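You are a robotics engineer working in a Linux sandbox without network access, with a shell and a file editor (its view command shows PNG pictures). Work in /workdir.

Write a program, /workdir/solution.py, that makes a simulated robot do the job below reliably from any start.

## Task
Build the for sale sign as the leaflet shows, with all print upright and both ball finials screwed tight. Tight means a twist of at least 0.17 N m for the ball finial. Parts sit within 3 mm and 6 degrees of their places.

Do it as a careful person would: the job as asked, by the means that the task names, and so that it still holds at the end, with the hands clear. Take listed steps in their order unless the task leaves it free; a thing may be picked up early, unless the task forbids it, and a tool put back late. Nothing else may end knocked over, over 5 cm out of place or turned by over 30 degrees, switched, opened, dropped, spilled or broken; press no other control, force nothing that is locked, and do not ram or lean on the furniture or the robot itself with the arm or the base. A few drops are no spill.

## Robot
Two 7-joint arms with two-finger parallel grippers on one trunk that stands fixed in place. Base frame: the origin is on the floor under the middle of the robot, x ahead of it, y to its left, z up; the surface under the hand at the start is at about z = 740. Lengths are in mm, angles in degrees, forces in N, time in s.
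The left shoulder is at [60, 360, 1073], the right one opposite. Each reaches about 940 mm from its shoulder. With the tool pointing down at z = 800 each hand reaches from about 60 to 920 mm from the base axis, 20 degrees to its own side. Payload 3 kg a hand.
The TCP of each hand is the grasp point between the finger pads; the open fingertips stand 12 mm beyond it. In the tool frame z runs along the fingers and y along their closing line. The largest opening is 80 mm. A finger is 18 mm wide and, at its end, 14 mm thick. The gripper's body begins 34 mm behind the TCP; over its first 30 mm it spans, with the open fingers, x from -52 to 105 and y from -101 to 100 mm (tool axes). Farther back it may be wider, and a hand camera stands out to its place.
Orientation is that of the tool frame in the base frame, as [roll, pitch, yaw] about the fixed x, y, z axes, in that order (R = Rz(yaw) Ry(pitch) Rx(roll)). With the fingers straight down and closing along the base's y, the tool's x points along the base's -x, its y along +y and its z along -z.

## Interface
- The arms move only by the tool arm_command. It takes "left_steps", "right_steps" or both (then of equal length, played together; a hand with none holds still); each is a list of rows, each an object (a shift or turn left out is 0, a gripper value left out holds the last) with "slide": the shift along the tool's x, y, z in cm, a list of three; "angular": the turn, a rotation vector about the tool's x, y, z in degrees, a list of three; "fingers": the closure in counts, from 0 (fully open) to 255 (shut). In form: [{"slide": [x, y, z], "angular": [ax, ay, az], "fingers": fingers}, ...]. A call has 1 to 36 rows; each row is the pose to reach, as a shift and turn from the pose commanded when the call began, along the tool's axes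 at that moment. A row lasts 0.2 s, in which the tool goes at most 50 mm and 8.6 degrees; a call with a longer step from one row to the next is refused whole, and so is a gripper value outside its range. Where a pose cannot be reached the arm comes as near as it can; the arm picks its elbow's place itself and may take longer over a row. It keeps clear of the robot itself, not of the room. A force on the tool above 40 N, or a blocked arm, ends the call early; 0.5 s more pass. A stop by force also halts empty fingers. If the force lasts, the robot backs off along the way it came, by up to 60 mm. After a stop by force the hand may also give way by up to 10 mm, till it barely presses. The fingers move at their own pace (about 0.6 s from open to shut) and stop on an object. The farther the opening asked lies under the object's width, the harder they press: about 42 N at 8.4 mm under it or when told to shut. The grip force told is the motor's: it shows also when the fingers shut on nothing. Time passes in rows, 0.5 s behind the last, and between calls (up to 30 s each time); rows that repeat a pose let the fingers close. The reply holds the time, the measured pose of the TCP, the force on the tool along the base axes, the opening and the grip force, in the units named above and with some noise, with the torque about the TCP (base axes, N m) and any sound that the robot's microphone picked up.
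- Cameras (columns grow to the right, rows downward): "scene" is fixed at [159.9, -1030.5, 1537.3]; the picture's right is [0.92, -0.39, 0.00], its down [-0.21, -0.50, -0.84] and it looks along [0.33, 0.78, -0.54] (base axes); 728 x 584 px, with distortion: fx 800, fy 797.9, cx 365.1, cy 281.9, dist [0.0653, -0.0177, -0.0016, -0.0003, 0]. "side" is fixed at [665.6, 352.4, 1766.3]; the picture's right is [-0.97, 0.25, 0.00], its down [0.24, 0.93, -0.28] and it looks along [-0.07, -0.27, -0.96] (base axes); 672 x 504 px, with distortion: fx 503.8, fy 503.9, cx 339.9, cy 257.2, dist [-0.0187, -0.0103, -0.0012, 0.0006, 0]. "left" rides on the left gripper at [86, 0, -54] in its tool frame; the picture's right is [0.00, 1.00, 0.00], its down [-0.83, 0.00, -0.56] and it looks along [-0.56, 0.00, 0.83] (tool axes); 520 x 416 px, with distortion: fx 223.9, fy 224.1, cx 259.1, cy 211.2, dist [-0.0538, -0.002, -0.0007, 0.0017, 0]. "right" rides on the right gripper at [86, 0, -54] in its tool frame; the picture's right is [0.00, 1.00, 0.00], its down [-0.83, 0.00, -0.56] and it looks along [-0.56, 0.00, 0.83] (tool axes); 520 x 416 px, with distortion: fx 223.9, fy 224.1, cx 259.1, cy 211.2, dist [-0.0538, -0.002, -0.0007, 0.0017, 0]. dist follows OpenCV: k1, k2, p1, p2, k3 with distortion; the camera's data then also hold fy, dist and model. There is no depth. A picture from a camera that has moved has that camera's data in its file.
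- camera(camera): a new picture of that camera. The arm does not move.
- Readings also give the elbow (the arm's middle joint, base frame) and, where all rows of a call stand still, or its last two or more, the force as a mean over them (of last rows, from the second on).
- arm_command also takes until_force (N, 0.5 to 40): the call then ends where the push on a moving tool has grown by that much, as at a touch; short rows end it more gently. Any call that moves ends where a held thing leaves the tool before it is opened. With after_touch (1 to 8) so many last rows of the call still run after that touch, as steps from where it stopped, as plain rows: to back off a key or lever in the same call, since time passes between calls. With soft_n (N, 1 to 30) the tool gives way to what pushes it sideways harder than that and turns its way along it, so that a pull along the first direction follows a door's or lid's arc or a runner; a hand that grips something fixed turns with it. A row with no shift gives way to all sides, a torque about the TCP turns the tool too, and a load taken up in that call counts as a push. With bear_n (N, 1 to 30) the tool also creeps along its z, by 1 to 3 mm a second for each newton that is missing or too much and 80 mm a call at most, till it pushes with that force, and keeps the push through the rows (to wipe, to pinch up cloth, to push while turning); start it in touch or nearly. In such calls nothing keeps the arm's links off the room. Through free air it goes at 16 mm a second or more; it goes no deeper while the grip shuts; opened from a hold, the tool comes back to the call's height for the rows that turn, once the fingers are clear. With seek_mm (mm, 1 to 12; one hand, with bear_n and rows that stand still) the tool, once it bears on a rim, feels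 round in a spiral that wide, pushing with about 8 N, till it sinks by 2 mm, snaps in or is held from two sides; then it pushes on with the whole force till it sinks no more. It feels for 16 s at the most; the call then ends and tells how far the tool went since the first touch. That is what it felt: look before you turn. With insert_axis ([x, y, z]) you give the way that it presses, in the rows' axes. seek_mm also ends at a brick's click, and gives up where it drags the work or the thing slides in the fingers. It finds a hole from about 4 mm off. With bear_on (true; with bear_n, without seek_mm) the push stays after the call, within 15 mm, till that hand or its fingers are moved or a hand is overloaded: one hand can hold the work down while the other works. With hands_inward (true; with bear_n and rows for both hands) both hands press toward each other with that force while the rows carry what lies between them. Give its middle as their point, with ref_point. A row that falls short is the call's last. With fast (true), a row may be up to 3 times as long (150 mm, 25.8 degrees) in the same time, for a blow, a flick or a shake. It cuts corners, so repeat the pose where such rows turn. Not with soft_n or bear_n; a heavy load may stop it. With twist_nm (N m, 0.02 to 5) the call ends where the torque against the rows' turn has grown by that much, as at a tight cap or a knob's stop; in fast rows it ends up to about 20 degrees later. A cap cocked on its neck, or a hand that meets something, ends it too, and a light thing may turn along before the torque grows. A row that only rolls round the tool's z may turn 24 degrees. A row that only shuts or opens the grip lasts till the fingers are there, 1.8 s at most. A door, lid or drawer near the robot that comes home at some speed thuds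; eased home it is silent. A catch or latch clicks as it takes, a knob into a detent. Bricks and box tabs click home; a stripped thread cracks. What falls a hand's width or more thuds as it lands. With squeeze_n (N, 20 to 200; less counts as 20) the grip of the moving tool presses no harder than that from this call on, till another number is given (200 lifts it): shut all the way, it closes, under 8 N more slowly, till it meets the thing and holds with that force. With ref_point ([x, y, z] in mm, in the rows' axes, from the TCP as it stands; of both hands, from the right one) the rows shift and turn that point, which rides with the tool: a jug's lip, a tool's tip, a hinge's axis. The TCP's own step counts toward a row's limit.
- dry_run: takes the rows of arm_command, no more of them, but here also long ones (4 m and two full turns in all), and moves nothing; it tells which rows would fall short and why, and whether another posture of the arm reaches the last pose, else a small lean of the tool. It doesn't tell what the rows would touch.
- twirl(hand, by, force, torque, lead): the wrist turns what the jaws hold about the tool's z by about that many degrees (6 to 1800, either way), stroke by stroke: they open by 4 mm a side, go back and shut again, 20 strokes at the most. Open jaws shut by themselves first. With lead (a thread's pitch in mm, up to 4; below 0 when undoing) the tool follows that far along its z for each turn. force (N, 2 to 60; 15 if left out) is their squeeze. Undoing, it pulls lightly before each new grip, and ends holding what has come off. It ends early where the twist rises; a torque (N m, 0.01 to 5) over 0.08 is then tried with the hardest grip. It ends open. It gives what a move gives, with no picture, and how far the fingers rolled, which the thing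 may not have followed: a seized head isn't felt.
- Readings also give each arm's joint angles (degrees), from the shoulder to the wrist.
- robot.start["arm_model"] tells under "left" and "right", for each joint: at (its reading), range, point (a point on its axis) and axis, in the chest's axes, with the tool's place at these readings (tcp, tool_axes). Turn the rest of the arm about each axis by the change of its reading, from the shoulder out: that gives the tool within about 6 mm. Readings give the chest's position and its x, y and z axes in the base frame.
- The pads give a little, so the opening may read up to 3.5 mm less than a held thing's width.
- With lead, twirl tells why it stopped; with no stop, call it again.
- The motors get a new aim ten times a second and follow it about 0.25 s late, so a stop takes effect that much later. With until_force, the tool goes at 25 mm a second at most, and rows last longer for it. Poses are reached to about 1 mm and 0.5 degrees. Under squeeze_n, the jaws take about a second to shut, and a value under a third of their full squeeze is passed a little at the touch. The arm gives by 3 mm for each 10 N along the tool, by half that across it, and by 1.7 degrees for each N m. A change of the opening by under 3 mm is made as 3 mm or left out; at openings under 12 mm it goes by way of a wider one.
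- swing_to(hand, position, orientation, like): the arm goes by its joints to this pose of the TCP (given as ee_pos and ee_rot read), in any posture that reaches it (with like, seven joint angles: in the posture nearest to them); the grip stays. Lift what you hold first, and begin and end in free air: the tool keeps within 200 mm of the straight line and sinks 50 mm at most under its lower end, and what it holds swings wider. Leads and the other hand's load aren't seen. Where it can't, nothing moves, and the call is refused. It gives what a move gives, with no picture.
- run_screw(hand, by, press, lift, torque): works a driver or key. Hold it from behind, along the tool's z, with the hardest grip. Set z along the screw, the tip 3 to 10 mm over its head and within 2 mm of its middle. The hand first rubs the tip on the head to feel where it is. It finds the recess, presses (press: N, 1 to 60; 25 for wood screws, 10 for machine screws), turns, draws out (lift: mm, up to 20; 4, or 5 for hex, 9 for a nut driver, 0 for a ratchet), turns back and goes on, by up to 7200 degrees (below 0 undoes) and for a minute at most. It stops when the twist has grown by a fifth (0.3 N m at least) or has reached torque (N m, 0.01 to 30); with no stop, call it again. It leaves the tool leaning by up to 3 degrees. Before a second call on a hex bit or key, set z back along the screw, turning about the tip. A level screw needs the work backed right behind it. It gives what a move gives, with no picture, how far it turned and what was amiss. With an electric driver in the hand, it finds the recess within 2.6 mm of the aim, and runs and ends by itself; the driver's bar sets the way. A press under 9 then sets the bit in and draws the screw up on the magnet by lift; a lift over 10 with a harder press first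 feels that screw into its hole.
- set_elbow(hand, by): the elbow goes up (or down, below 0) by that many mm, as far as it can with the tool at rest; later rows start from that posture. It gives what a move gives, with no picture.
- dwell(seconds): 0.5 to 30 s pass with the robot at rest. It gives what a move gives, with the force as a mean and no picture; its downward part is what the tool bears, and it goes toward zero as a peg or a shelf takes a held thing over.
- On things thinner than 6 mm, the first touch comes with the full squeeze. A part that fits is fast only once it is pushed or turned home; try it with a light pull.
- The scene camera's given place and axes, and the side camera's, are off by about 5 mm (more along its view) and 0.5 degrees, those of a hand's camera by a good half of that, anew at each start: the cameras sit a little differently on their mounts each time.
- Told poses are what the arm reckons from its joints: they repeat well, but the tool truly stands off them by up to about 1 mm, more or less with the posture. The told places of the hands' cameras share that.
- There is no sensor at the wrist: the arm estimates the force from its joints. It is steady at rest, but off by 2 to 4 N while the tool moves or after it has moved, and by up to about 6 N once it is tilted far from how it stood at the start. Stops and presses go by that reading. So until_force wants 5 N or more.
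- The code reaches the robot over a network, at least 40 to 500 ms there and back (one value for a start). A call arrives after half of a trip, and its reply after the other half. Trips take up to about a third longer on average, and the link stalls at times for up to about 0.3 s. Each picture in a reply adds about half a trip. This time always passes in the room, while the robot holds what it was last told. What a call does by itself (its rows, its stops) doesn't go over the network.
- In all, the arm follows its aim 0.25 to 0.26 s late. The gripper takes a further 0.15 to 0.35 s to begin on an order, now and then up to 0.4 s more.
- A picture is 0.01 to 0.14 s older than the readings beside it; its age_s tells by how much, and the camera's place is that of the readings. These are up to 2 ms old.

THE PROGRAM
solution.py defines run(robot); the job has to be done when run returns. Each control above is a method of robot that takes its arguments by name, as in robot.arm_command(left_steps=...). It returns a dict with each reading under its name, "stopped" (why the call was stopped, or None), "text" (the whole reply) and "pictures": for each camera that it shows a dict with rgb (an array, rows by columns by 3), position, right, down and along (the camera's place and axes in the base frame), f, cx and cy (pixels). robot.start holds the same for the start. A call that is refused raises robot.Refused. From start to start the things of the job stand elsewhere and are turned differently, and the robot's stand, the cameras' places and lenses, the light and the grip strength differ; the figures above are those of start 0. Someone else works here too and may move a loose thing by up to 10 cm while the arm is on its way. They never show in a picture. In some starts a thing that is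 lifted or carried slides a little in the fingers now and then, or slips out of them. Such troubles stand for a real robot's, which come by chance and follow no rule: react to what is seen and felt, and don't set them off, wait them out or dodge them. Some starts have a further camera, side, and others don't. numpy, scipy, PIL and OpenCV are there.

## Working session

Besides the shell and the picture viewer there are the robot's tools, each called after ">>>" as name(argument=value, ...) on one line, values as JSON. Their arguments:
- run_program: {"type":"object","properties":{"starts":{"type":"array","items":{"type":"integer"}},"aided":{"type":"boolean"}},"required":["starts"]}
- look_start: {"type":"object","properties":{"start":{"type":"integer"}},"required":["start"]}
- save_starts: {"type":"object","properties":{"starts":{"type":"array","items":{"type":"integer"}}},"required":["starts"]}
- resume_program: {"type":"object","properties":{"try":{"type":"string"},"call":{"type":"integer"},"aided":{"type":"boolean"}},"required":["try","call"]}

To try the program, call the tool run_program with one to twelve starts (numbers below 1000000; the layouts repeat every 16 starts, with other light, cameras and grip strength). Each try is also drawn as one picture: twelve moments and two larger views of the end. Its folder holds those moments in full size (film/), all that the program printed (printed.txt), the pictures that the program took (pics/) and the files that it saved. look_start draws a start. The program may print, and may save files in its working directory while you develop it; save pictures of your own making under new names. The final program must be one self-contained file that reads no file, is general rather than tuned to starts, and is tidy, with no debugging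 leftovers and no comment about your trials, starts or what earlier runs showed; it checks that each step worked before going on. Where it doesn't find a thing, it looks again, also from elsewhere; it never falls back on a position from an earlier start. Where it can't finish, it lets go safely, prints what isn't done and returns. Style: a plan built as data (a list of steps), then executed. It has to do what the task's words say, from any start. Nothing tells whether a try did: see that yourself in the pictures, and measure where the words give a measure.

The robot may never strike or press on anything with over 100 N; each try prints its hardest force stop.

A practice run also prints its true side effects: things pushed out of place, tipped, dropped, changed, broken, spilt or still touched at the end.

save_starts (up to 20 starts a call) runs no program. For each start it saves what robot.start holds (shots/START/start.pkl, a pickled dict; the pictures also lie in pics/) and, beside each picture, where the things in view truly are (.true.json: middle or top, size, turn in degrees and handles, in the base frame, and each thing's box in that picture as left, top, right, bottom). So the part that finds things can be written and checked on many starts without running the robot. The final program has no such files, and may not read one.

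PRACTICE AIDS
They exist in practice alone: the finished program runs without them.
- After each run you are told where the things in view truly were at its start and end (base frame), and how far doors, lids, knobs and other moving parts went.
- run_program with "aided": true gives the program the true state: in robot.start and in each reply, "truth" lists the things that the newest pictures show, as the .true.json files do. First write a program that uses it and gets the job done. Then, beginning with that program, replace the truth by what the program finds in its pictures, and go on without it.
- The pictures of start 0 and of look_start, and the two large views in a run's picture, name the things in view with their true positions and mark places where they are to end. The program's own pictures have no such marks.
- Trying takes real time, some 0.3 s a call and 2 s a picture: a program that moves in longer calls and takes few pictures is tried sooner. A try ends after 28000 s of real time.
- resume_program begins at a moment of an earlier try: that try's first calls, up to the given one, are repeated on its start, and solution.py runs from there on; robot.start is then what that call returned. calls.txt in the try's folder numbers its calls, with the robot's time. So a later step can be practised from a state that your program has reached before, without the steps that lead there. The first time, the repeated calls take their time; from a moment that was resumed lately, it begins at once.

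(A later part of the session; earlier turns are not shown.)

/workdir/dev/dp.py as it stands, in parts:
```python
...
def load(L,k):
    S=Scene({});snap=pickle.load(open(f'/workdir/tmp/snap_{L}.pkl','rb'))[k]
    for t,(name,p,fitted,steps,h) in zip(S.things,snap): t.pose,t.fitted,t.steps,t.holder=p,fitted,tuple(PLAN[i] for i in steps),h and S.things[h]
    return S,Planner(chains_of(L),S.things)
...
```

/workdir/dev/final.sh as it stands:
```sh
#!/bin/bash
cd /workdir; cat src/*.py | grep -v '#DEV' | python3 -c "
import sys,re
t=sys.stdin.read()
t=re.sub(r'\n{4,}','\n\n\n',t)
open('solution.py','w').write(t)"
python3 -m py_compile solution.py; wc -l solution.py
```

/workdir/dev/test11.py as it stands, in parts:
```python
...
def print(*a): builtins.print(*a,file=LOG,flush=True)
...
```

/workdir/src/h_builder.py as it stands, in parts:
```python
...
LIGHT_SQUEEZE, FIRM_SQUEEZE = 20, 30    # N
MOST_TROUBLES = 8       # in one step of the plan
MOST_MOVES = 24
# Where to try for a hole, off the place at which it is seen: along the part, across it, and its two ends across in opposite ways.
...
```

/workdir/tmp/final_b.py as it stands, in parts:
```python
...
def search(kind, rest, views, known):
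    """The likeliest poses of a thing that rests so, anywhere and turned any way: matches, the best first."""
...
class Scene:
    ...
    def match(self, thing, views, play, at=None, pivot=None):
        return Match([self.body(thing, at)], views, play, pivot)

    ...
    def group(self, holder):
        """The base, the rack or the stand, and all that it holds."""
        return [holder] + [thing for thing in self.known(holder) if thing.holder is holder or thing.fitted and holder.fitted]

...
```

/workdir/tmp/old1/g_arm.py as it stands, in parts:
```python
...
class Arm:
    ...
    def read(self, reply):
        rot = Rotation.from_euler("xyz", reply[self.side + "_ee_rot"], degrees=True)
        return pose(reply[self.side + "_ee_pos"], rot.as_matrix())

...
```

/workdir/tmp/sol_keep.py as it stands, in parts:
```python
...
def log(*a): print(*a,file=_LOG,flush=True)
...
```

View /workdir/runs/060_start210/film.png

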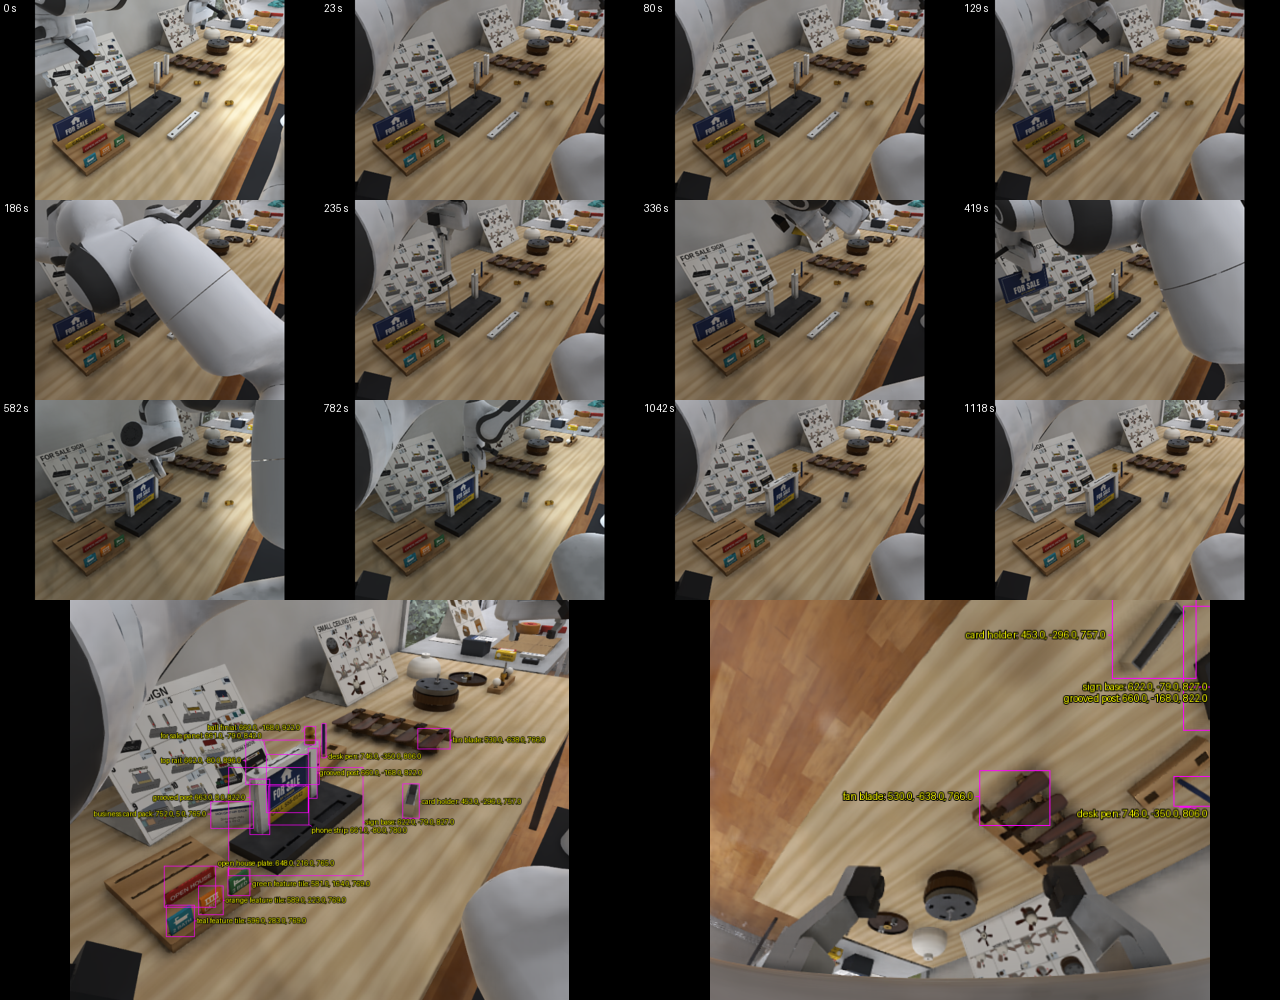

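```bash
cd /workdir; ls runs/060_start210/pics | sed -n '/^3[1-4].*png/p' | tr '\n' ' '; python3 - <<'E'
import glob,re,numpy as np
P=lambda l:np.array(eval(re.search(r'n\d+ (\[[^\]]*\])',l).group(1)))
for f in sorted(glob.glob('runs/0*/log.txt')):
    t=open(f).read().split('\n');name=None
    for i,l in enumerate(t):
        if l.startswith('TAKE'): name=l.split()[1];ti=i
        m=re.match(r'TROUBLE the part has slipped out of the (\w)',l)
        if m and name:
            s=m.group(1);mv=[x for x in t[ti:i] if re.search(r'(arm_c|swing) '+s+' ',x)]
            inj=any('INJECT' in x for x in t[ti:i])
            if inj and name not in('finial','pen'): continue
            nx=next((j for j in range(i,len(t)) if t[j].startswith(('TAKE '+name,'DRAG '+name))),None)
            got=None
            if nx:
                g=[x for x in t[nx:nx+25] if 'arm_c' in x];g=[x for x in g if "'f': 0" in x] or g[-1:];got=P(g[0]) if g else None
            a,b=P(mv[-2]),P(mv[-1])
            d=None if got is None else round(min(np.linalg.norm((a+(b-a)*k-got)[:2]) for k in np.linspace(0,1,20)))
            print(f[5:8],f.split('start')[1].split('/')[0],'INJ'*inj,name,mv[-1].split()[2],a.round().astype(int),b.round().astype(int),'off',d)
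E
```

```text
315_left.png 316_right.png 318_left.png 319_right.png 326_left.png 327_right.png 331_left.png 332_right.png 016 0  holder arm_c [756 -84 793] [756 -84 901] off None
016 3  post swing [ 790 -373 1108] [ 583  -48 1111] off 98
017 64  panel arm_c [778 334 828] [778 335 867] off 9
017 64  rail arm_c [509  94 781] [509  94 920] off None
018 73  rail arm_c [ 405 -172  781] [ 405 -171  995] off 15
018 74  holder arm_c [ 490 -420 1003] [ 491 -420  896] off 44
026 80  orange arm_c [597  24 811] [596  24 813] off None
026 81  holder arm_c [400  30 975] [401  30 865] off 57
026 84  orange arm_c [647 281 791] [647 280 872] off 0
026 90  finial arm_c [ 405    4 1100] [ 405    5 1004] off 204
026 90  post arm_c [ 603 -210 1040] [ 604 -209  940] off 356
026 90  strip arm_c [805 278 777] [805 278 808] off 5
026 90  orange arm_c [682 211 791] [682 212 862] off 1
026 90  pen swing [ 832 -397 1100] [ 734 -327 1125] off None
047 101 INJ finial arm_c [ 661 -181 1100] [ 661 -181 1100] off None
047 103 INJ finial arm_c [ 697  -35 1100] [ 697  -35 1100] off 207
047 103  plate arm_c [696 228 779] [696 229 987] off 0
047 104  panel arm_c [ 780  390 1008] [ 780  391 1094] off 9
047 107 INJ finial arm_c [ 436 -172  942] [ 436 -172  942] off 4
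047 107 INJ finial arm_c [ 532 -134 1100] [ 532 -134 1100] off 86
048 108  post arm_c [ 721  -36 1119] [ 730  -31 1093] off 113
048 109  rail arm_c [ 559 -116  756] [ 560 -116  781] off 8
049 128 INJ finial arm_c [ 495 -238 1099] [ 495 -238 1099] off 1
049 128  finial arm_c [ 495 -239  780] [ 495 -239  896] off 76
049 128  plate arm_c [659 335 779] [658 334 808] off 1
049 128 INJ pen arm_c [ 690 -218 1100] [ 690 -218 1100] off 47
049 129 INJ finial arm_c [ 509 -246  932] [ 509 -246  932] off 1
049 129 INJ pen arm_c [ 805 -361 1114] [ 805 -361 1114] off 4
049 131 INJ finial arm_c [ 701 -251 1035] [ 701 -251 1035] off 3
049 133  rail swing [ 481    4 1149] [ 504  -82 1124] off 57
049 133  rail arm_c [ 546 -120  781] [ 546 -120  872] off 1
049 133  pack swing [ 469  360 1100] [ 517  327 1100] off 2
053 144  holder arm_c [ 414   14 1100] [414  14 979] off None
054 161  finial arm_c [460 -84 780] [459 -84 945] off 101
054 163  strip arm_c [734 346 777] [734 346 896] off 21
054 163  finial arm_c [ 701 -250  781] [ 701 -250  897] off 20
055 178  pack arm_c [470 150 812] [ 458  136 1100] off 4
055 178  pack arm_c [465 137 812] [465 136 956] off 7
055 181  holder arm_c [ 528 -244  788] [ 528 -244  944] off 89
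055 186  strip arm_c [805 279 776] [805 279 815] off 1
055 189  rail arm_c [ 559 -117  781] [ 559 -117  947] off 64
```

```bash
cd /workdir; python3 - <<'E'
import glob,json,cv2,numpy as np
fs=sorted(glob.glob('runs/060_start210/pics/*.json'))
fs=[f for f in fs if 345<int(f.split('/')[-1][:3])<410]
for f in fs:
    j=json.load(open(f));print(f.split('/')[-1][:-5],[round(x) for x in j['position']],np.round(j['along'],1),end=' | ')
ims=[]
for f in fs[:12]:
    im=cv2.imread(f[:-5]+'.png');im=cv2.resize(im,(390,312));cv2.putText(im,f.split('/')[-1][:-5],(4,14),0,.5,(255,0,255));ims.append(im)
cv2.imwrite('tmp/s.png',np.vstack([np.hstack(ims[i:i+4]) for i in (0,4,8)]))
E
```

```text
361_right [761, -139, 1073] [-0.7 -0.2 -0.7] | 365_right [557, -139, 1072] [ 0.7 -0.2 -0.7] | 370_right [712, -257, 1072] [-0.3  0.6 -0.7] | 375_left [277, -273, 1154] [ 0.4 -0.4 -0.8] | 378_left [285, -292, 871] [ 0.4 -0.4 -0.8] | 389_right [530, -189, 1196] [-0.3  1.  -0.1] | 390_left [408, 58, 1197] [ 0.4 -0.8 -0.5] | 406_right [354, -420, 1164] [ 0.6  0.  -0.8] | 408_right [574, -430, 1163] [ 0.6  0.  -0.8] | Traceback (most recent call last):
  File "<stdin>", line 9, in <module>
    return _nx.concatenate(arrs, 0, dtype=dtype, casting=casting)
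           ~~~~~~~~~~~~~~~^^^^^^^^^^^^^^^^^^^^^^^^^^^^^^^^^^^^^^^
ValueError: all the input array dimensions except for the concatenation axis must match exactly, but along dimension 1, the array at index 0 has size 1560 and the array at index 2 has size 390
```

View /workdir/tmp/s.png

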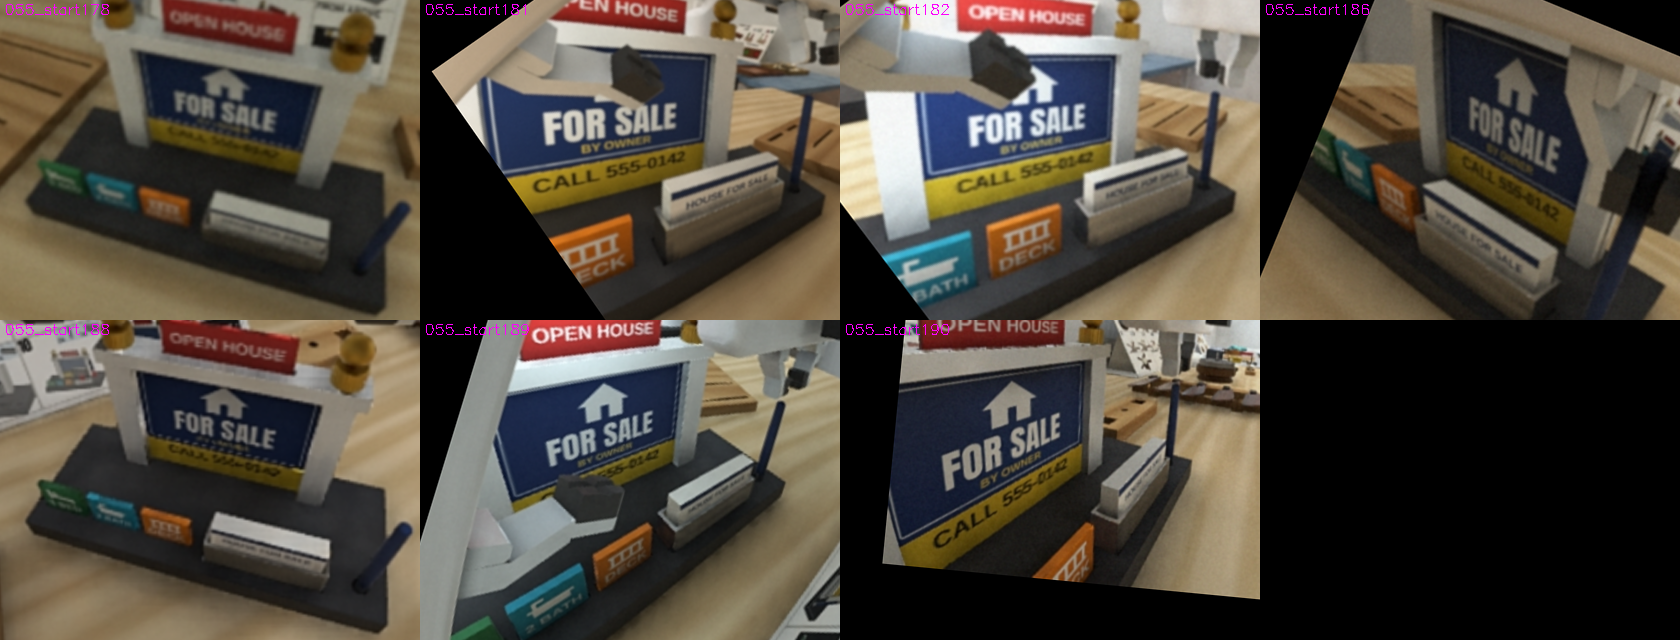

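View /workdir/runs/060_start209/film.png

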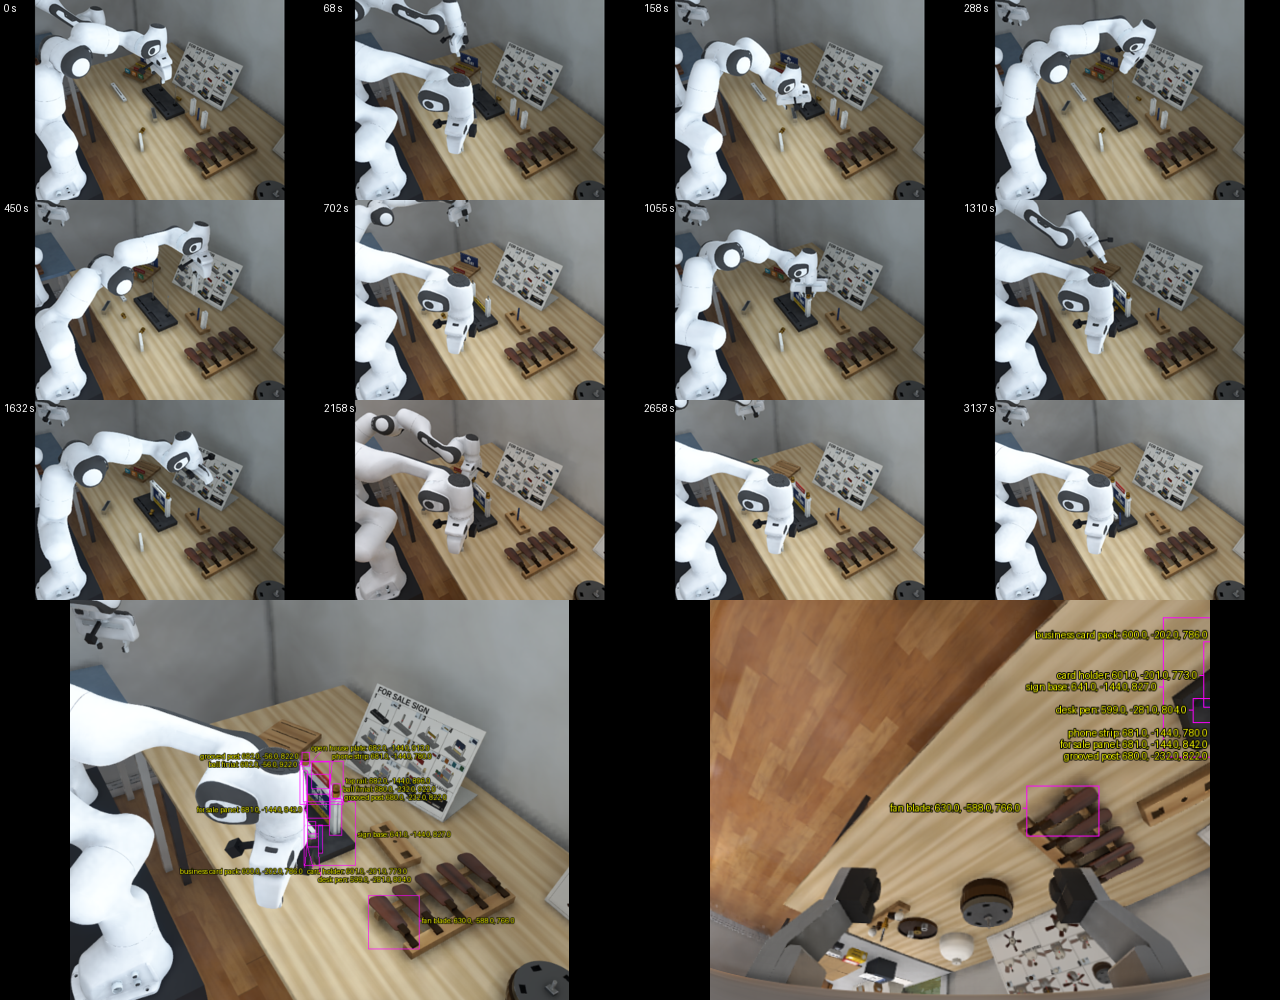

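```bash
cd /workdir; python3 - <<'E'
import glob,json,cv2,numpy as np
fs=sorted(glob.glob('runs/060_start209/pics/*.json'),key=lambda f:int(f.split('/')[-1].split('_')[0]))
cams=[l.split() for l in open('runs/060_start209/calls.txt') if 'camera' in l]
fs=[f for f in fs if not f.split('/')[-1].startswith('000')]
print(len(fs),len(cams))
for f,c in zip(fs,cams):
    j=json.load(open(f));p=np.array(j['position']);a=np.array(j['along'])
    if p[2]<1010 and a[2]<-0.3 and float(c[1])<1900:
        hit=p+a*(752-p[2])/a[2];print(f"{c[0]}/{float(c[1]):.0f}s {f.split('/')[-1][:-5][:-3]} z{p[2]:.0f} ({hit[0]:.0f},{hit[1]:.0f})",end=' | ')
E
```

```text
295 295
61/158s 077_ri z877 (619,-180) | 74/189s 092_ri z842 (384,13) | 85/214s 105_ri z922 (436,66) | 89/223s 110_ri z923 (353,17) | 93/234s 115_ri z923 (436,3) | 137/333s 165_ri z915 (887,-112) | 151/370s 181_ri z836 (430,-89) | 161/395s 192_l z900 (427,-71) | 165/406s 197_l z900 (497,-89) | 169/414s 201_l z900 (470,-127) | 177/435s 210_ri z996 (890,-309) | 205/487s 240_ri z993 (760,-234) | 214/506s 250_ri z995 (879,-428) | 240/557s 277_ri z992 (763,-57) | 250/584s 288_l z939 (819,282) | 280/652s 320_ri z979 (685,-74) | 283/654s 323_ri z973 (684,-77) | 289/664s 329_ri z961 (685,-86) | 296/674s 337_ri z962 (682,-94) | 302/685s 343_ri z936 (683,-116) | 312/710s 354_l z916 (900,248) | 329/744s 372_l z1006 (681,-334) | 335/754s 378_l z995 (679,-318) | 341/766s 384_l z957 (679,-274) | 351/791s 395_ri z870 (534,142) | 365/815s 409_ri z998 (685,-64) | 368/818s 412_ri z990 (684,-67) | 374/827s 419_ri z979 (681,-76) | 382/838s 427_ri z1009 (682,-56) | 392/866s 437_l z914 (462,-33) | 405/892s 451_ri z990 (954,294) | 408/895s 454_ri z990 (954,294) | 412/901s 458_ri z991 (954,294) | 417/909s 463_ri z990 (954,294) | 460/1179s 511_l z832 (507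,-272) | 497/1275s 549_l z913 (615,-140) | 501/1284s 553_l z913 (643,-187) | 505/1294s 557_l z974 (605,-151) | 517/1349s 570_l z908 (589,-201) | 521/1358s 574_l z908 (519,-205) | 525/1366s 578_l z908 (519,-154) | 557/1452s 611_l z915 (616,-141) | 561/1461s 616_l z914 (644,-189) | 565/1470s 620_l z975 (605,-153) | 576/1512s 631_l z909 (636,-187) | 580/1522s 635_l z909 (615,-138) | 584/1529s 639_l z970 (601,-151) | 596/1587s 652_l z908 (590,-202) | 600/1596s 656_l z908 (521,-205) | 604/1604s 660_l z908 (520,-155) | 636/1694s 693_l z914 (657,-182) | 640/1703s 697_l z915 (584,-207) | 644/1711s 701_l z914 (582,-131) | 656/1765s 714_l z908 (559,-216) | 660/1776s 718_l z908 (486,-160) | 664/1784s 722_l z908 (506,-236) | 696/1872s 755_l z914 (645,-172) | 700/1882s 759_l z914 (569,-210) | 704/1890s 763_l z914 (569,-134) | 
```

```bash
cd /workdir; sed -i 's/^MOST_TROUBLES = 8       # in one step of the plan/MOST_TROUBLES = 12      # in one step of the plan/; s/^MOST_MOVES = 24/MOST_MOVES = 36/' src/h_builder.py; dev/final.sh; diff tmp/final_b.py solution.py; cp solution.py tmp/final_c.py
```

```text
2780 solution.py
2327,2328c2327,2328
< MOST_TROUBLES = 8       # in one step of the plan
< MOST_MOVES = 24
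---
> MOST_TROUBLES = 12      # in one step of the plan
> MOST_MOVES = 36
```

>>> run_program(starts=[215,216,217,218,219,220,221])

```text
start 215: the program ran to its end; ended at 2446 s after 960 calls; force stops 0; side effects: none; picture: runs/061_start215/film.png
truly, at the start (base frame, mm): sign base middle [654.0, -119.0, 827.0], turned -89.0 degrees; phone strip middle [756.0, 234.0, 762.0], turned -85.0 degrees; for sale panel middle [815.0, 239.0, 792.0], turned -85.0 degrees; open house plate middle [696.0, 229.0, 765.0], turned -85.0 degrees; green feature tile middle [641.0, 164.0, 769.0], turned -85.0 degrees; teal feature tile middle [631.0, 283.0, 769.0], turned -85.0 degrees; orange feature tile middle [636.0, 223.0, 769.0], turned -85.0 degrees; grooved post middle [769.0, -391.0, 816.0], turned -93.0 degrees; grooved post middle [762.0, -511.0, 816.0], turned -93.0 degrees; top rail middle [462.0, 65.0, 747.0], turned -88.0 degrees; card holder middle [482.0, -162.0, 757.0], turned 26.0 degrees; business card pack middle [483.0, -386.0, 765.0], turned 27.0 degrees; desk pen middle [765.0, -451.0, 806.0], turned -93.0 degrees; ball finial middle [580.0, -453.0, 752.0], turned -99.0 degrees; ball finial middle [943.0, -315.0, 752.0], turned 48.0 degrees; slotted panel holder middle [726.0, 231.0, 750.0], turned -85.0 degrees
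truly, at the end (base frame, mm): sign base middle [654.0, -119.0, 827.0], turned -89.0 degrees; phone strip middle [693.0, -118.0, 780.0], turned -89.0 degrees; for sale panel middle [694.0, -119.0, 842.0], turned -89.0 degrees; open house plate middle [694.0, -118.0, 913.0], turned -89.0 degrees; green feature tile middle [612.0, 9.0, 775.0], turned -89.0 degrees; teal feature tile middle [613.0, -42.0, 775.0], turned -89.0 degrees; orange feature tile middle [614.0, -92.0, 775.0], turned -88.0 degrees; grooved post middle [692.0, -30.0, 822.0], turned 91.0 degrees; grooved post middle [696.0, -206.0, 822.0], turned -89.0 degrees; top rail middle [694.0, -118.0, 896.0], turned -89.0 degrees; card holder middle [615.0, -177.0, 773.0], turned -89.0 degrees; business card pack middle [615.0, -177.0, 786.0], turned -89.0 degrees; desk pen middle [616.0, -257.0, 804.0], turned -98.0 degrees; ball finial middle [692.0, -30.0, 922.0], turned -72.0 degrees; ball finial middle [696.0, -206.0, 922.0], turned 114.0 degrees; fan blade middle [580.0, -638.0, 766.0], turned 90.0 degrees
Setback: the pen does not sit in its seat.

start 216: the program ran to its end; ended at 2550 s after 998 calls; force stops 0; side effects: none; picture: runs/061_start216/film.png
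truly, at the start (base frame, mm): sign base middle [716.0, 53.0, 827.0], turned -106.0 degrees; phone strip middle [720.0, 388.0, 762.0], turned -87.0 degrees; for sale panel middle [780.0, 391.0, 792.0], turned -87.0 degrees; open house plate middle [661.0, 385.0, 765.0], turned -87.0 degrees; green feature tile middle [603.0, 323.0, 769.0], turned -87.0 degrees; teal feature tile middle [598.0, 443.0, 769.0], turned -87.0 degrees; orange feature tile middle [601.0, 383.0, 769.0], turned -87.0 degrees; grooved post middle [813.0, -201.0, 816.0], turned -88.0 degrees; grooved post middle [817.0, -321.0, 816.0], turned -88.0 degrees; top rail middle [558.0, 0.0, 747.0], turned -85.0 degrees; card holder middle [603.0, -271.0, 757.0], turned 145.0 degrees; business card pack middle [913.0, -308.0, 765.0], turned 66.0 degrees; desk pen middle [815.0, -261.0, 806.0], turned -88.0 degrees; ball finial middle [615.0, -170.0, 752.0], turned 64.0 degrees; ball finial middle [692.0, -306.0, 752.0], turned 15.0 degrees; post holder middle [815.0, -261.0, 754.0], turned -88.0 degrees
truly, at the end (base frame, mm): sign base middle [716.0, 53.0, 827.0], turned -106.0 degrees; phone strip middle [754.0, 42.0, 780.0], turned -106.0 degrees; for sale panel middle [755.0, 41.0, 842.0], turned -106.0 degrees; open house plate middle [755.0, 41.0, 913.0], turned -106.0 degrees; green feature tile middle [712.0, 186.0, 775.0], turned -106.0 degrees; teal feature tile middle [698.0, 138.0, 775.0], turned -106.0 degrees; orange feature tile middle [685.0, 90.0, 775.0], turned 74.0 degrees; grooved post middle [779.0, 127.0, 822.0], turned -105.0 degrees; grooved post middle [731.0, -43.0, 822.0], turned -106.0 degrees; top rail middle [755.0, 41.0, 896.0], turned -106.0 degrees; card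 holder middle [662.0, 7.0, 773.0], turned -106.0 degrees; business card pack middle [661.0, 7.0, 786.0], turned 74.0 degrees; desk pen middle [641.0, -69.0, 804.0], turned -106.0 degrees; ball finial middle [731.0, -43.0, 922.0], turned -89.0 degrees; ball finial middle [778.0, 126.0, 922.0], turned -164.0 degrees; fan blade middle [580.0, -488.0, 766.0], turned 90.0 degrees
Setback: the part has slipped out of the right hand.
Setback: the part has slipped out of the left hand.
Setback: no arm has a way to bring the rail.
Setback: no arm has a way to bring the rail.
Setback: no arm has a way to bring the rail.
Setback: no arm has a way to bring the rail.
Setback: the part has slipped out of the left hand.

start 217: the program ran to its end; ended at 2175 s after 837 calls; force stops 0; side effects: none; picture: runs/061_start217/film.png
truly, at the start (base frame, mm): sign base middle [616.0, -87.0, 827.0], turned -91.0 degrees; phone strip middle [613.0, 190.0, 762.0], turned -93.0 degrees; for sale panel middle [673.0, 187.0, 792.0], turned -93.0 degrees; open house plate middle [553.0, 194.0, 765.0], turned -93.0 degrees; green feature tile middle [490.0, 138.0, 769.0], turned -93.0 degrees; teal feature tile middle [497.0, 257.0, 769.0], turned -93.0 degrees; orange feature tile middle [494.0, 197.0, 769.0], turned -93.0 degrees; grooved post middle [804.0, -367.0, 816.0], turned -97.0 degrees; grooved post middle [789.0, -486.0, 816.0], turned -97.0 degrees; top rail middle [405.0, -172.0, 747.0], turned 79.0 degrees; card holder middle [673.0, -444.0, 757.0], turned -143.0 degrees; business card pack middle [726.0, -150.0, 765.0], turned 90.0 degrees; desk pen middle [796.0, -427.0, 806.0], turned -97.0 degrees; ball finial middle [503.0, -435.0, 752.0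], turned 7.0 degrees; ball finial middle [788.0, -297.0, 752.0], turned 176.0 degrees; slotted panel holder middle [583.0, 192.0, 750.0], turned -93.0 degrees
truly, at the end (base frame, mm): sign base middle [617.0, -87.0, 827.0], turned -91.0 degrees; phone strip middle [657.0, -88.0, 780.0], turned -91.0 degrees; for sale panel middle [656.0, -89.0, 842.0], turned -92.0 degrees; open house plate middle [656.0, -88.0, 913.0], turned -91.0 degrees; green feature tile middle [579.0, 42.0, 775.0], turned -91.0 degrees; teal feature tile middle [578.0, -9.0, 775.0], turned -91.0 degrees; orange feature tile middle [577.0, -59.0, 775.0], turned -92.0 degrees; grooved post middle [659.0, 0.0, 822.0], turned 89.0 degrees; grooved post middle [654.0, -176.0, 822.0], turned -91.0 degrees; top rail middle [656.0, -88.0, 896.0], turned 89.0 degrees; card holder middle [575.0, -144.0, 773.0], turned -91.0 degrees; business card pack middle [574.0, -144.0, 786.0], turned 89.0 degrees; desk pen middle [574.0, -224.0, 804.0], turned 87.0 degrees; ball finial middle [655.0, -176.0, 922.0], turned -26.0 degrees; ball finial middle [659.0, 0.0, 922.0], turned -62.0 degrees; fan blade middle [530.0, -638.0, 766.0], turned 90.0 degrees
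Setback: the fingers have missed the orange tile.
Setback: the pen does not sit in its seat.

start 218: the program ran to its end; ended at 2454 s after 1036 calls; force stops 0; side effects: none; picture: runs/061_start218/film.png
truly, at the start (base frame, mm): sign base middle [713.0, -117.0, 827.0], turned -90.0 degrees; phone strip middle [801.0, 204.0, 762.0], turned -93.0 degrees; for sale panel middle [861.0, 201.0, 792.0], turned -93.0 degrees; open house plate middle [741.0, 207.0, 765.0], turned -93.0 degrees; green feature tile middle [678.0, 150.0, 769.0], turned -93.0 degrees; teal feature tile middle [685.0, 270.0, 769.0], turned -93.0 degrees; orange feature tile middle [681.0, 210.0, 769.0], turned -93.0 degrees; grooved post middle [845.0, -338.0, 816.0], turned -84.0 degrees; grooved post middle [859.0, -458.0, 816.0], turned -84.0 degrees; top rail middle [532.0, 74.0, 747.0], turned 126.0 degrees; card holder middle [653.0, -337.0, 757.0], turned 157.0 degrees; business card pack middle [762.0, -374.0, 765.0], turned 112.0 degrees; desk pen middle [852.0, -398.0, 806.0], turned -84.0 degrees; ball finial middle [898.0, -95.0, 752.0], turned -40.0 degrees; ball finial middle [837.0, -225.0, 752.0], turned 151.0 degrees; slotted panel holder middle [771.0, 206.0, 750.0], turned -93.0 degrees
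truly, at the end (base frame, mm): sign base middle [594.0, -86.0, 827.0], turned -90.0 degrees; phone strip middle [634.0, -86.0, 780.0], turned -90.0 degrees; for sale panel middle [635.0, -85.0, 842.0], turned -90.0 degrees; open house plate middle [634.0, -87.0, 913.0], turned -90.0 degrees; green feature tile middle [554.0, 41.0, 775.0], turned -90.0 degrees; teal feature tile middle [554.0, -8.0, 775.0], turned -90.0 degrees; orange feature tile middle [554.0, -59.0, 775.0], turned 90.0 degrees; grooved post middle [634.0, -174.0, 822.0], turned 90.0 degrees; grooved post middle [634.0, 2.0, 822.0], turned 90.0 degrees; top rail middle [634.0, -86.0, 896.0], turned 90.0 degrees; card holder middle [554.0, -144.0, 773.0], turned -90.0 degrees; business card pack middle [554.0, -143.0, 786.0], turned -90.0 degrees; desk pen middle [554.0, -224.0, 804.0], turned 155.0 degrees; ball finial middle [634.0, -175.0, 922.0], turned 158.0 degrees; ball finial middle [634.0, 1.0, 922.0], turned -151.0 degrees; fan blade middle [630.0, -588.0, 766.0], turned 90.0 degrees
Setback: the pen does not sit in its seat.
Setback: the pen does not sit in its seat.

start 219: the program ran to its end; ended at 1836 s after 726 calls; force stops 0; side effects: none; picture: runs/061_start219/film.png
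truly, at the start (base frame, mm): sign base middle [597.0, -120.0, 827.0], turned -87.0 degrees; phone strip middle [561.0, 186.0, 762.0], turned -101.0 degrees; for sale panel middle [620.0, 175.0, 792.0], turned -101.0 degrees; open house plate middle [502.0, 198.0, 765.0], turned -101.0 degrees; green feature tile middle [432.0, 150.0, 769.0], turned -101.0 degrees; teal feature tile middle [455.0, 268.0, 769.0], turned -101.0 degrees; orange feature tile middle [444.0, 209.0, 769.0], turned -101.0 degrees; grooved post middle [753.0, -319.0, 816.0], turned -81.0 degrees; grooved post middle [771.0, -437.0, 816.0], turned -81.0 degrees; top rail middle [408.0, -373.0, 747.0], turned 3.0 degrees; card holder middle [582.0, -471.0, 757.0], turned -72.0 degrees; business card pack middle [726.0, -162.0, 765.0], turned -122.0 degrees; desk pen middle [762.0, -378.0, 806.0], turned -81.0 degrees; ball finial middle [441.0, -166.0, 752.0], turned 52.0 degrees; ball finial middle [460.0, -285.0, 752.0], turned -134.0 degrees; slotted panel holder middle [532.0, 192.0, 750.0], turned -101.0 degrees
truly, at the end (base frame, mm): sign base middle [597.0, -120.0, 827.0], turned -86.0 degrees; phone strip middle [638.0, -117.0, 780.0], turned -86.0 degrees; for sale panel middle [638.0, -118.0, 842.0], turned -86.0 degrees; open house plate middle [637.0, -117.0, 913.0], turned -86.0 degrees; green feature tile middle [550.0, 5.0, 775.0], turned -86.0 degrees; teal feature tile middle [552.0, -44.0, 775.0], turned -86.0 degrees; orange feature tile middle [556.0, -94.0, 775.0], turned 94.0 degrees; grooved post middle [632.0, -30.0, 822.0], turned -85.0 degrees; grooved post middle [643.0, -205.0, 822.0], turned -88.0 degrees; top rail middle [637.0, -118.0, 896.0], turned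 94.0 degrees; card holder middle [561.0, -180.0, 773.0], turned 93.0 degrees; business card pack middle [561.0, -180.0, 786.0], turned -87.0 degrees; desk pen middle [566.0, -260.0, 804.0], turned -147.0 degrees; ball finial middle [643.0, -205.0, 922.0], turned -38.0 degrees; ball finial middle [632.0, -30.0, 922.0], turned 37.0 degrees; fan blade middle [530.0, -638.0, 766.0], turned 90.0 degrees

start 220: the program ran to its end; ended at 2096 s after 749 calls; force stops 0; side effects: none; picture: runs/061_start220/film.png
truly, at the start (base frame, mm): sign base middle [669.0, -6.0, 827.0], turned -165.0 degrees; phone strip middle [650.0, 222.0, 762.0], turned -96.0 degrees; for sale panel middle [710.0, 216.0, 792.0], turned -96.0 degrees; open house plate middle [591.0, 228.0, 765.0], turned -96.0 degrees; green feature tile middle [525.0, 175.0, 769.0], turned -96.0 degrees; teal feature tile middle [537.0, 294.0, 769.0], turned -96.0 degrees; orange feature tile middle [531.0, 234.0, 769.0], turned -96.0 degrees; grooved post middle [797.0, -264.0, 816.0], turned -93.0 degrees; grooved post middle [791.0, -383.0, 816.0], turned -93.0 degrees; top rail middle [417.0, -120.0, 747.0], turned 109.0 degrees; card holder middle [755.0, -171.0, 757.0], turned -5.0 degrees; business card pack middle [568.0, -370.0, 765.0], turned 175.0 degrees; desk pen middle [794.0, -323.0, 806.0], turned -93.0 degrees; ball finial middle [460.0, 115.0, 752.0], turned -161.0 degrees; ball finial middle [549.0, -269.0, 752.0], turned -76.0 degrees; slotted panel holder middle [620.0, 225.0, 750.0], turned -96.0 degrees
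truly, at the end (base frame, mm): sign base middle [641.0, -68.0, 827.0], turned -136.0 degrees; phone strip middle [669.0, -96.0, 780.0], turned -136.0 degrees; for sale panel middle [669.0, -97.0, 842.0], turned -136.0 degrees; open house plate middle [669.0, -96.0, 913.0], turned 44.0 degrees; green feature tile middle [705.0, 50.0, 775.0], turned -136.0 degrees; teal feature tile middle [670.0, 15.0, 775.0], turned -136.0 degrees; orange feature tile middle [633.0, -19.0, 775.0], turned 44.0 degrees; grooved post middle [606.0, -158.0, 822.0], turned -136.0 degrees; grooved post middle [732.0, -35.0, 822.0], turned 44.0 degrees; top rail middle [669.0, -96.0, 896.0], turned 44.0 degrees; card holder middle [572.0, -79.0, 773.0], turned 44.0 degrees; business card pack middle [571.0, -79.0, 786.0], turned 44.0 degrees; desk pen middle [514.0, -135.0, 804.0], turned -90.0 degrees; ball finial middle [732.0, -35.0, 922.0], turned 138.0 degrees; ball finial middle [606.0, -158.0, 922.0], turned -71.0 degrees; fan blade middle [530.0, -588.0, 766.0], turned 90.0 degrees

start 221: the program ran to its end; ended at 3413 s after 1422 calls; force stops 2, the hardest at 40 N; side effects: none; picture: runs/061_start221/film.png
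truly, at the start (base frame, mm): sign base middle [753.0, -53.0, 827.0], turned 92.0 degrees; phone strip middle [546.0, 115.0, 762.0], turned -106.0 degrees; for sale panel middle [604.0, 99.0, 792.0], turned -106.0 degrees; open house plate middle [489.0, 132.0, 765.0], turned -106.0 degrees; green feature tile middle [415.0, 90.0, 769.0], turned -106.0 degrees; teal feature tile middle [447.0, 205.0, 769.0], turned -106.0 degrees; orange feature tile middle [431.0, 148.0, 769.0], turned -106.0 degrees; grooved post middle [783.0, -312.0, 816.0], turned -90.0 degrees; grooved post middle [782.0, -432.0, 816.0], turned -90.0 degrees; top rail middle [560.0, -117.0, 747.0], turned 33.0 degrees; card holder middle [430.0, -336.0, 757.0], turned -63.0 degrees; business card pack middle [418.0, -240.0, 765.0], turned 146.0 degrees; desk pen middle [782.0, -372.0, 806.0], turned -90.0 degrees; ball finial middle [572.0, -269.0, 752.0], turned -63.0 degrees; ball finial middle [635.0, -231.0, 752.0], turned -36.0 degrees; slotted panel holder middle [517.0, 123.0, 750.0], turned -106.0 degrees
truly, at the end (base frame, mm): sign base middle [751.0, -113.0, 827.0], turned 91.0 degrees; phone strip middle [711.0, -115.0, 780.0], turned 91.0 degrees; for sale panel middle [711.0, -114.0, 842.0], turned -89.0 degrees; open house plate middle [711.0, -115.0, 913.0], turned -89.0 degrees; green feature tile middle [415.0, 90.0, 769.0], turned -106.0 degrees; teal feature tile middle [447.0, 205.0, 769.0], turned -106.0 degrees; orange feature tile middle [738.0, 15.0, 767.0], turned -55.0 degrees; grooved post middle [709.0, -27.0, 822.0], turned 91.0 degrees; grooved post middle [713.0, -203.0, 822.0], turned -89.0 degrees; top rail middle [711.0, -114.0, 896.0], turned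 91.0 degrees; card holder middle [430.0, -336.0, 757.0], turned -63.0 degrees; business card pack middle [418.0, -240.0, 765.0], turned 146.0 degrees; desk pen middle [782.0, -372.0, 806.0], turned -90.0 degrees; ball finial middle [709.0, -26.0, 922.0], turned -72.0 degrees; ball finial middle [713.0, -202.0, 922.0], turned -164.0 degrees; fan blade middle [530.0, -588.0, 766.0], turned 90.0 degrees
Setback: the part has slipped out of the right hand.
Setback: the orange tile does not go in.
Setback: the orange tile does not go in.
Setback: the right hand is stopped on its way.
Setback: the orange tile does not go in.
Setback: the orange tile does not go in.
Setback: the orange tile has not stayed where it was put.
Setback: the orange tile has not stayed where it was put.
Setback: the orange tile has not stayed where it was put.
Setback: the left hand is stopped on its way.
Setback: the left hand is stopped on its way.
Setback: the left hand is stopped on its way.
Setback: the left hand is stopped on its way.
Setback: the left hand is stopped on its way.
Stopped: the left hand is stopped on its way. Not done: fit orange tile, fit teal tile, fit green tile, fit holder, fit pack, fit pen.
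```

```bash
cd /workdir; cat > dev/cl.py <<'E'
# cl.py RUN : pictures of a clean run.  list A B | show idx...
import glob,json,cv2,sys,numpy as np
run=sys.argv[1];fs=sorted(glob.glob(f'/workdir/runs/{run}/pics/*.json'),key=lambda f:int(f.split('/')[-1].split('_')[0]))
fs=[f for f in fs if not f.split('/')[-1].startswith('000')]
cams=[l.split() for l in open(f'/workdir/runs/{run}/calls.txt') if 'camera' in l]
by={int(c[0]):f for f,c in zip(fs,cams)}
if sys.argv[2]=='list':
    for f,c in zip(fs,cams):
        j=json.load(open(f));p=np.array(j['position']);a=np.array(j['along'])
        if int(sys.argv[3])<=int(c[0])<=int(sys.argv[4]):
            print(f"{c[0]}{f.split('_')[-1][0]}"+(f"({p[0]:.0f},{p[1]:.0f},{p[2]:.0f})" if p[2]<1120 else ''),end=' ')
else:
    ims=[]
    for n in sys.argv[3:]:
        im=cv2.imread(by[int(n)][:-5]+'.png');cv2.putText(im,n,(4,14),0,.5,(255,0,255));ims.append(im)
    while len(ims)%3: ims.append(ims[0]*0)
    cv2.imwrite('/workdir/tmp/s.png',np.vstack([np.hstack(ims[i:i+3]) for i in range(0,len(ims),3)]))
E
python3 dev/cl.py 061_start221 list 520 1422
```

```text
520r(712,-201,1003) 522l(468,26,1018) 523r(714,-200,997) 528l(468,26,1018) 529r(714,-200,988) 535l(468,26,1018) 536r(713,-201,984) 540l(468,26,1018) 541r(713,-201,1027) 547r 550r(517,123,896) 562l(792,122,814) 563r(880,-138,868) 565l(792,122,814) 566r(881,-133,861) 571l(792,122,814) 572r(882,-131,853) 576l(792,122,814) 577r(881,-129,854) 583l(792,122,814) 584r(882,-128,853) 590l(792,122,814) 591r(880,-126,853) 597l(792,122,814) 598r(882,-128,853) 604l(792,122,814) 605r(882,-126,852) 611l(792,122,814) 612r(882,-124,852) 617l(792,122,814) 618r(881,-131,853) 624l(792,122,814) 625r(883,-128,853) 630l(792,122,814) 631r(879,-127,854) 637l(792,122,814) 638r(880,-128,854) 644l(792,122,814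) 645r(882,-128,853) 651l(792,122,814) 652r(883,-127,855) 658l(792,122,814) 659r(881,-127,853) 665l(792,122,814) 666r(881,-128,853) 672l(792,122,814) 673r(882,-126,853) 682l 684l 686l 688l 690l 692l 697l 698r 713r 714l 732l(794,121,816) 733r(889,-139,862) 735l(794,122,816) 736r(888,-134,854) 741l(794,122,816) 742r(881,-136,856) 766l 768l 770l 772l 774l 776l 784l(795,120,940) 785r(888,-136,991) 794l 796l 798l 800l 802l 804l 811l(792,121,815) 812r(881,-138,872) 814l(792,121,815) 815r(886,-136,855) 818l(792,121,816) 819r(887,-136,846) 825l(792,121,816) 826r(889,-134,844) 832l(792,121,816) 833r(889,-130,846) 839l(792,121,816) 840r(886,-129,848) 846l(792,121,816) 847r(887,-131,848) 853l(792,121,816) 854r(887,-130,847) 860l(792,121,816) 861r(886,-128,849) 867l(792,121,816) 868r(886,-134,847) 874l(792,121,816) 875r(890,-133,846) 881l(792,121,816) 882r(887,-131,848) 888l(792,121,816) 889r(886,-132,848) 895l(792,121,816) 896r(890,-131,845) 902l(792,121,816) 903r(887,-129,848) 909l(792,121,816) 910r(887,-130,847) 916l(792,121,816) 917r(889,-131,846) 923l(792,121,816) 924r(887,-128,847) 933l 935l 937l 939l 941l 943l 948l 949r 964r 965l 983l(859,112,815) 984r(880,-139,853) 986l(859,112,815) 987r(874,-139,857) 992l(859,112,815) 993r(872,-136,850) 999l(859,112,815) 1000r(876,-133,845) 1025r 1027r 1029r 1031r 1033r 1035r 1039l 1041l 1043l 1045l 1047l 1049l 1053r(725,-258,964) 1057r(907,-208,964) 1061r(694,-85,1039) 1066l(718,56,920) 1070l(867,59,894) 1074l(820,-50,1051) 1086l(692,154,894) 1090l(838,119,869) 1094l(649,32,913) 1106r 1108r 1110r 1112r 1114r 1116r 1120l 1122l 1124l 1126l 1128l 1130l 1133l(703,76,918) 1137l(852,80,893) 1141l(783,-16,922) 1153l(655,162,894) 1157l(784,145,895) 1161l(606,42,894) 1166r 1168r 1170r 1172r 1174r 1176r 1180l 1182l 1184l 1186l 1188l 1190l 1193l(691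,96,919) 1197l(838,98,957) 1201l(733,-36,995) 1213r 1215r 1217r 1219r 1221r 1223r 1227l 1229l 1231l 1233l 1235l 1237l 1240l(684,107,919) 1244l(832,110,957) 1248l(634,-13,919) 1252l 1259r 1261r 1263r 1265r 1267r 1269r 1273l 1275l 1277l 1279l 1281l 1283l 1286l 1293r 1295r 1297r 1299r 1301r 1303r 1307l 1309l 1311l 1313l 1315l 1317l 1320l 1327r 1329r 1331r 1333r 1335r 1337r 1341l 1343l 1345l 1347l 1349l 1351l 1354l 1361r 1363r 1365r 1367r 1369r 1371r 1375l 1377l 1379l 1381l 1383l 1385l 1388l 1395r 1397r 1399r 1401r 1403r 1405r 1409l 1411l 1413l 1415l 1417l 1419l 
```

```bash
cd /workdir; python3 dev/cl.py 061_start221 show 571 572 673 741 742 1000 1066 1133 1240; sed -n '553,580p' runs/061_start221/calls.txt | tr '\n' ';'
```

```text
553 1459.5 s arm_command;554 1461.3 s arm_command;555 1470.2 s arm_command;556 1471.6 s arm_command;557 1473.6 s swing_to;558 1475.0 s arm_command;559 1483.6 s arm_command;560 1486.9 s swing_to;561 1489.5 s arm_command;562 1489.5 s camera;563 1489.7 s camera;564 1491.6 s arm_command;565 1491.7 s camera;566 1491.8 s camera;567 1494.5 s arm_command;568 1496.2 s arm_command;569 1498.0 s arm_command;570 1499.8 s arm_command;571 1499.9 s camera;572 1500.0 s camera;573 1502.5 s arm_command;574 1504.1 s arm_command;575 1506.0 s arm_command;576 1506.1 s camera;577 1506.2 s camera;578 1508.7 s arm_command;579 1510.3 s arm_command;580 1512.1 s arm_command;
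```

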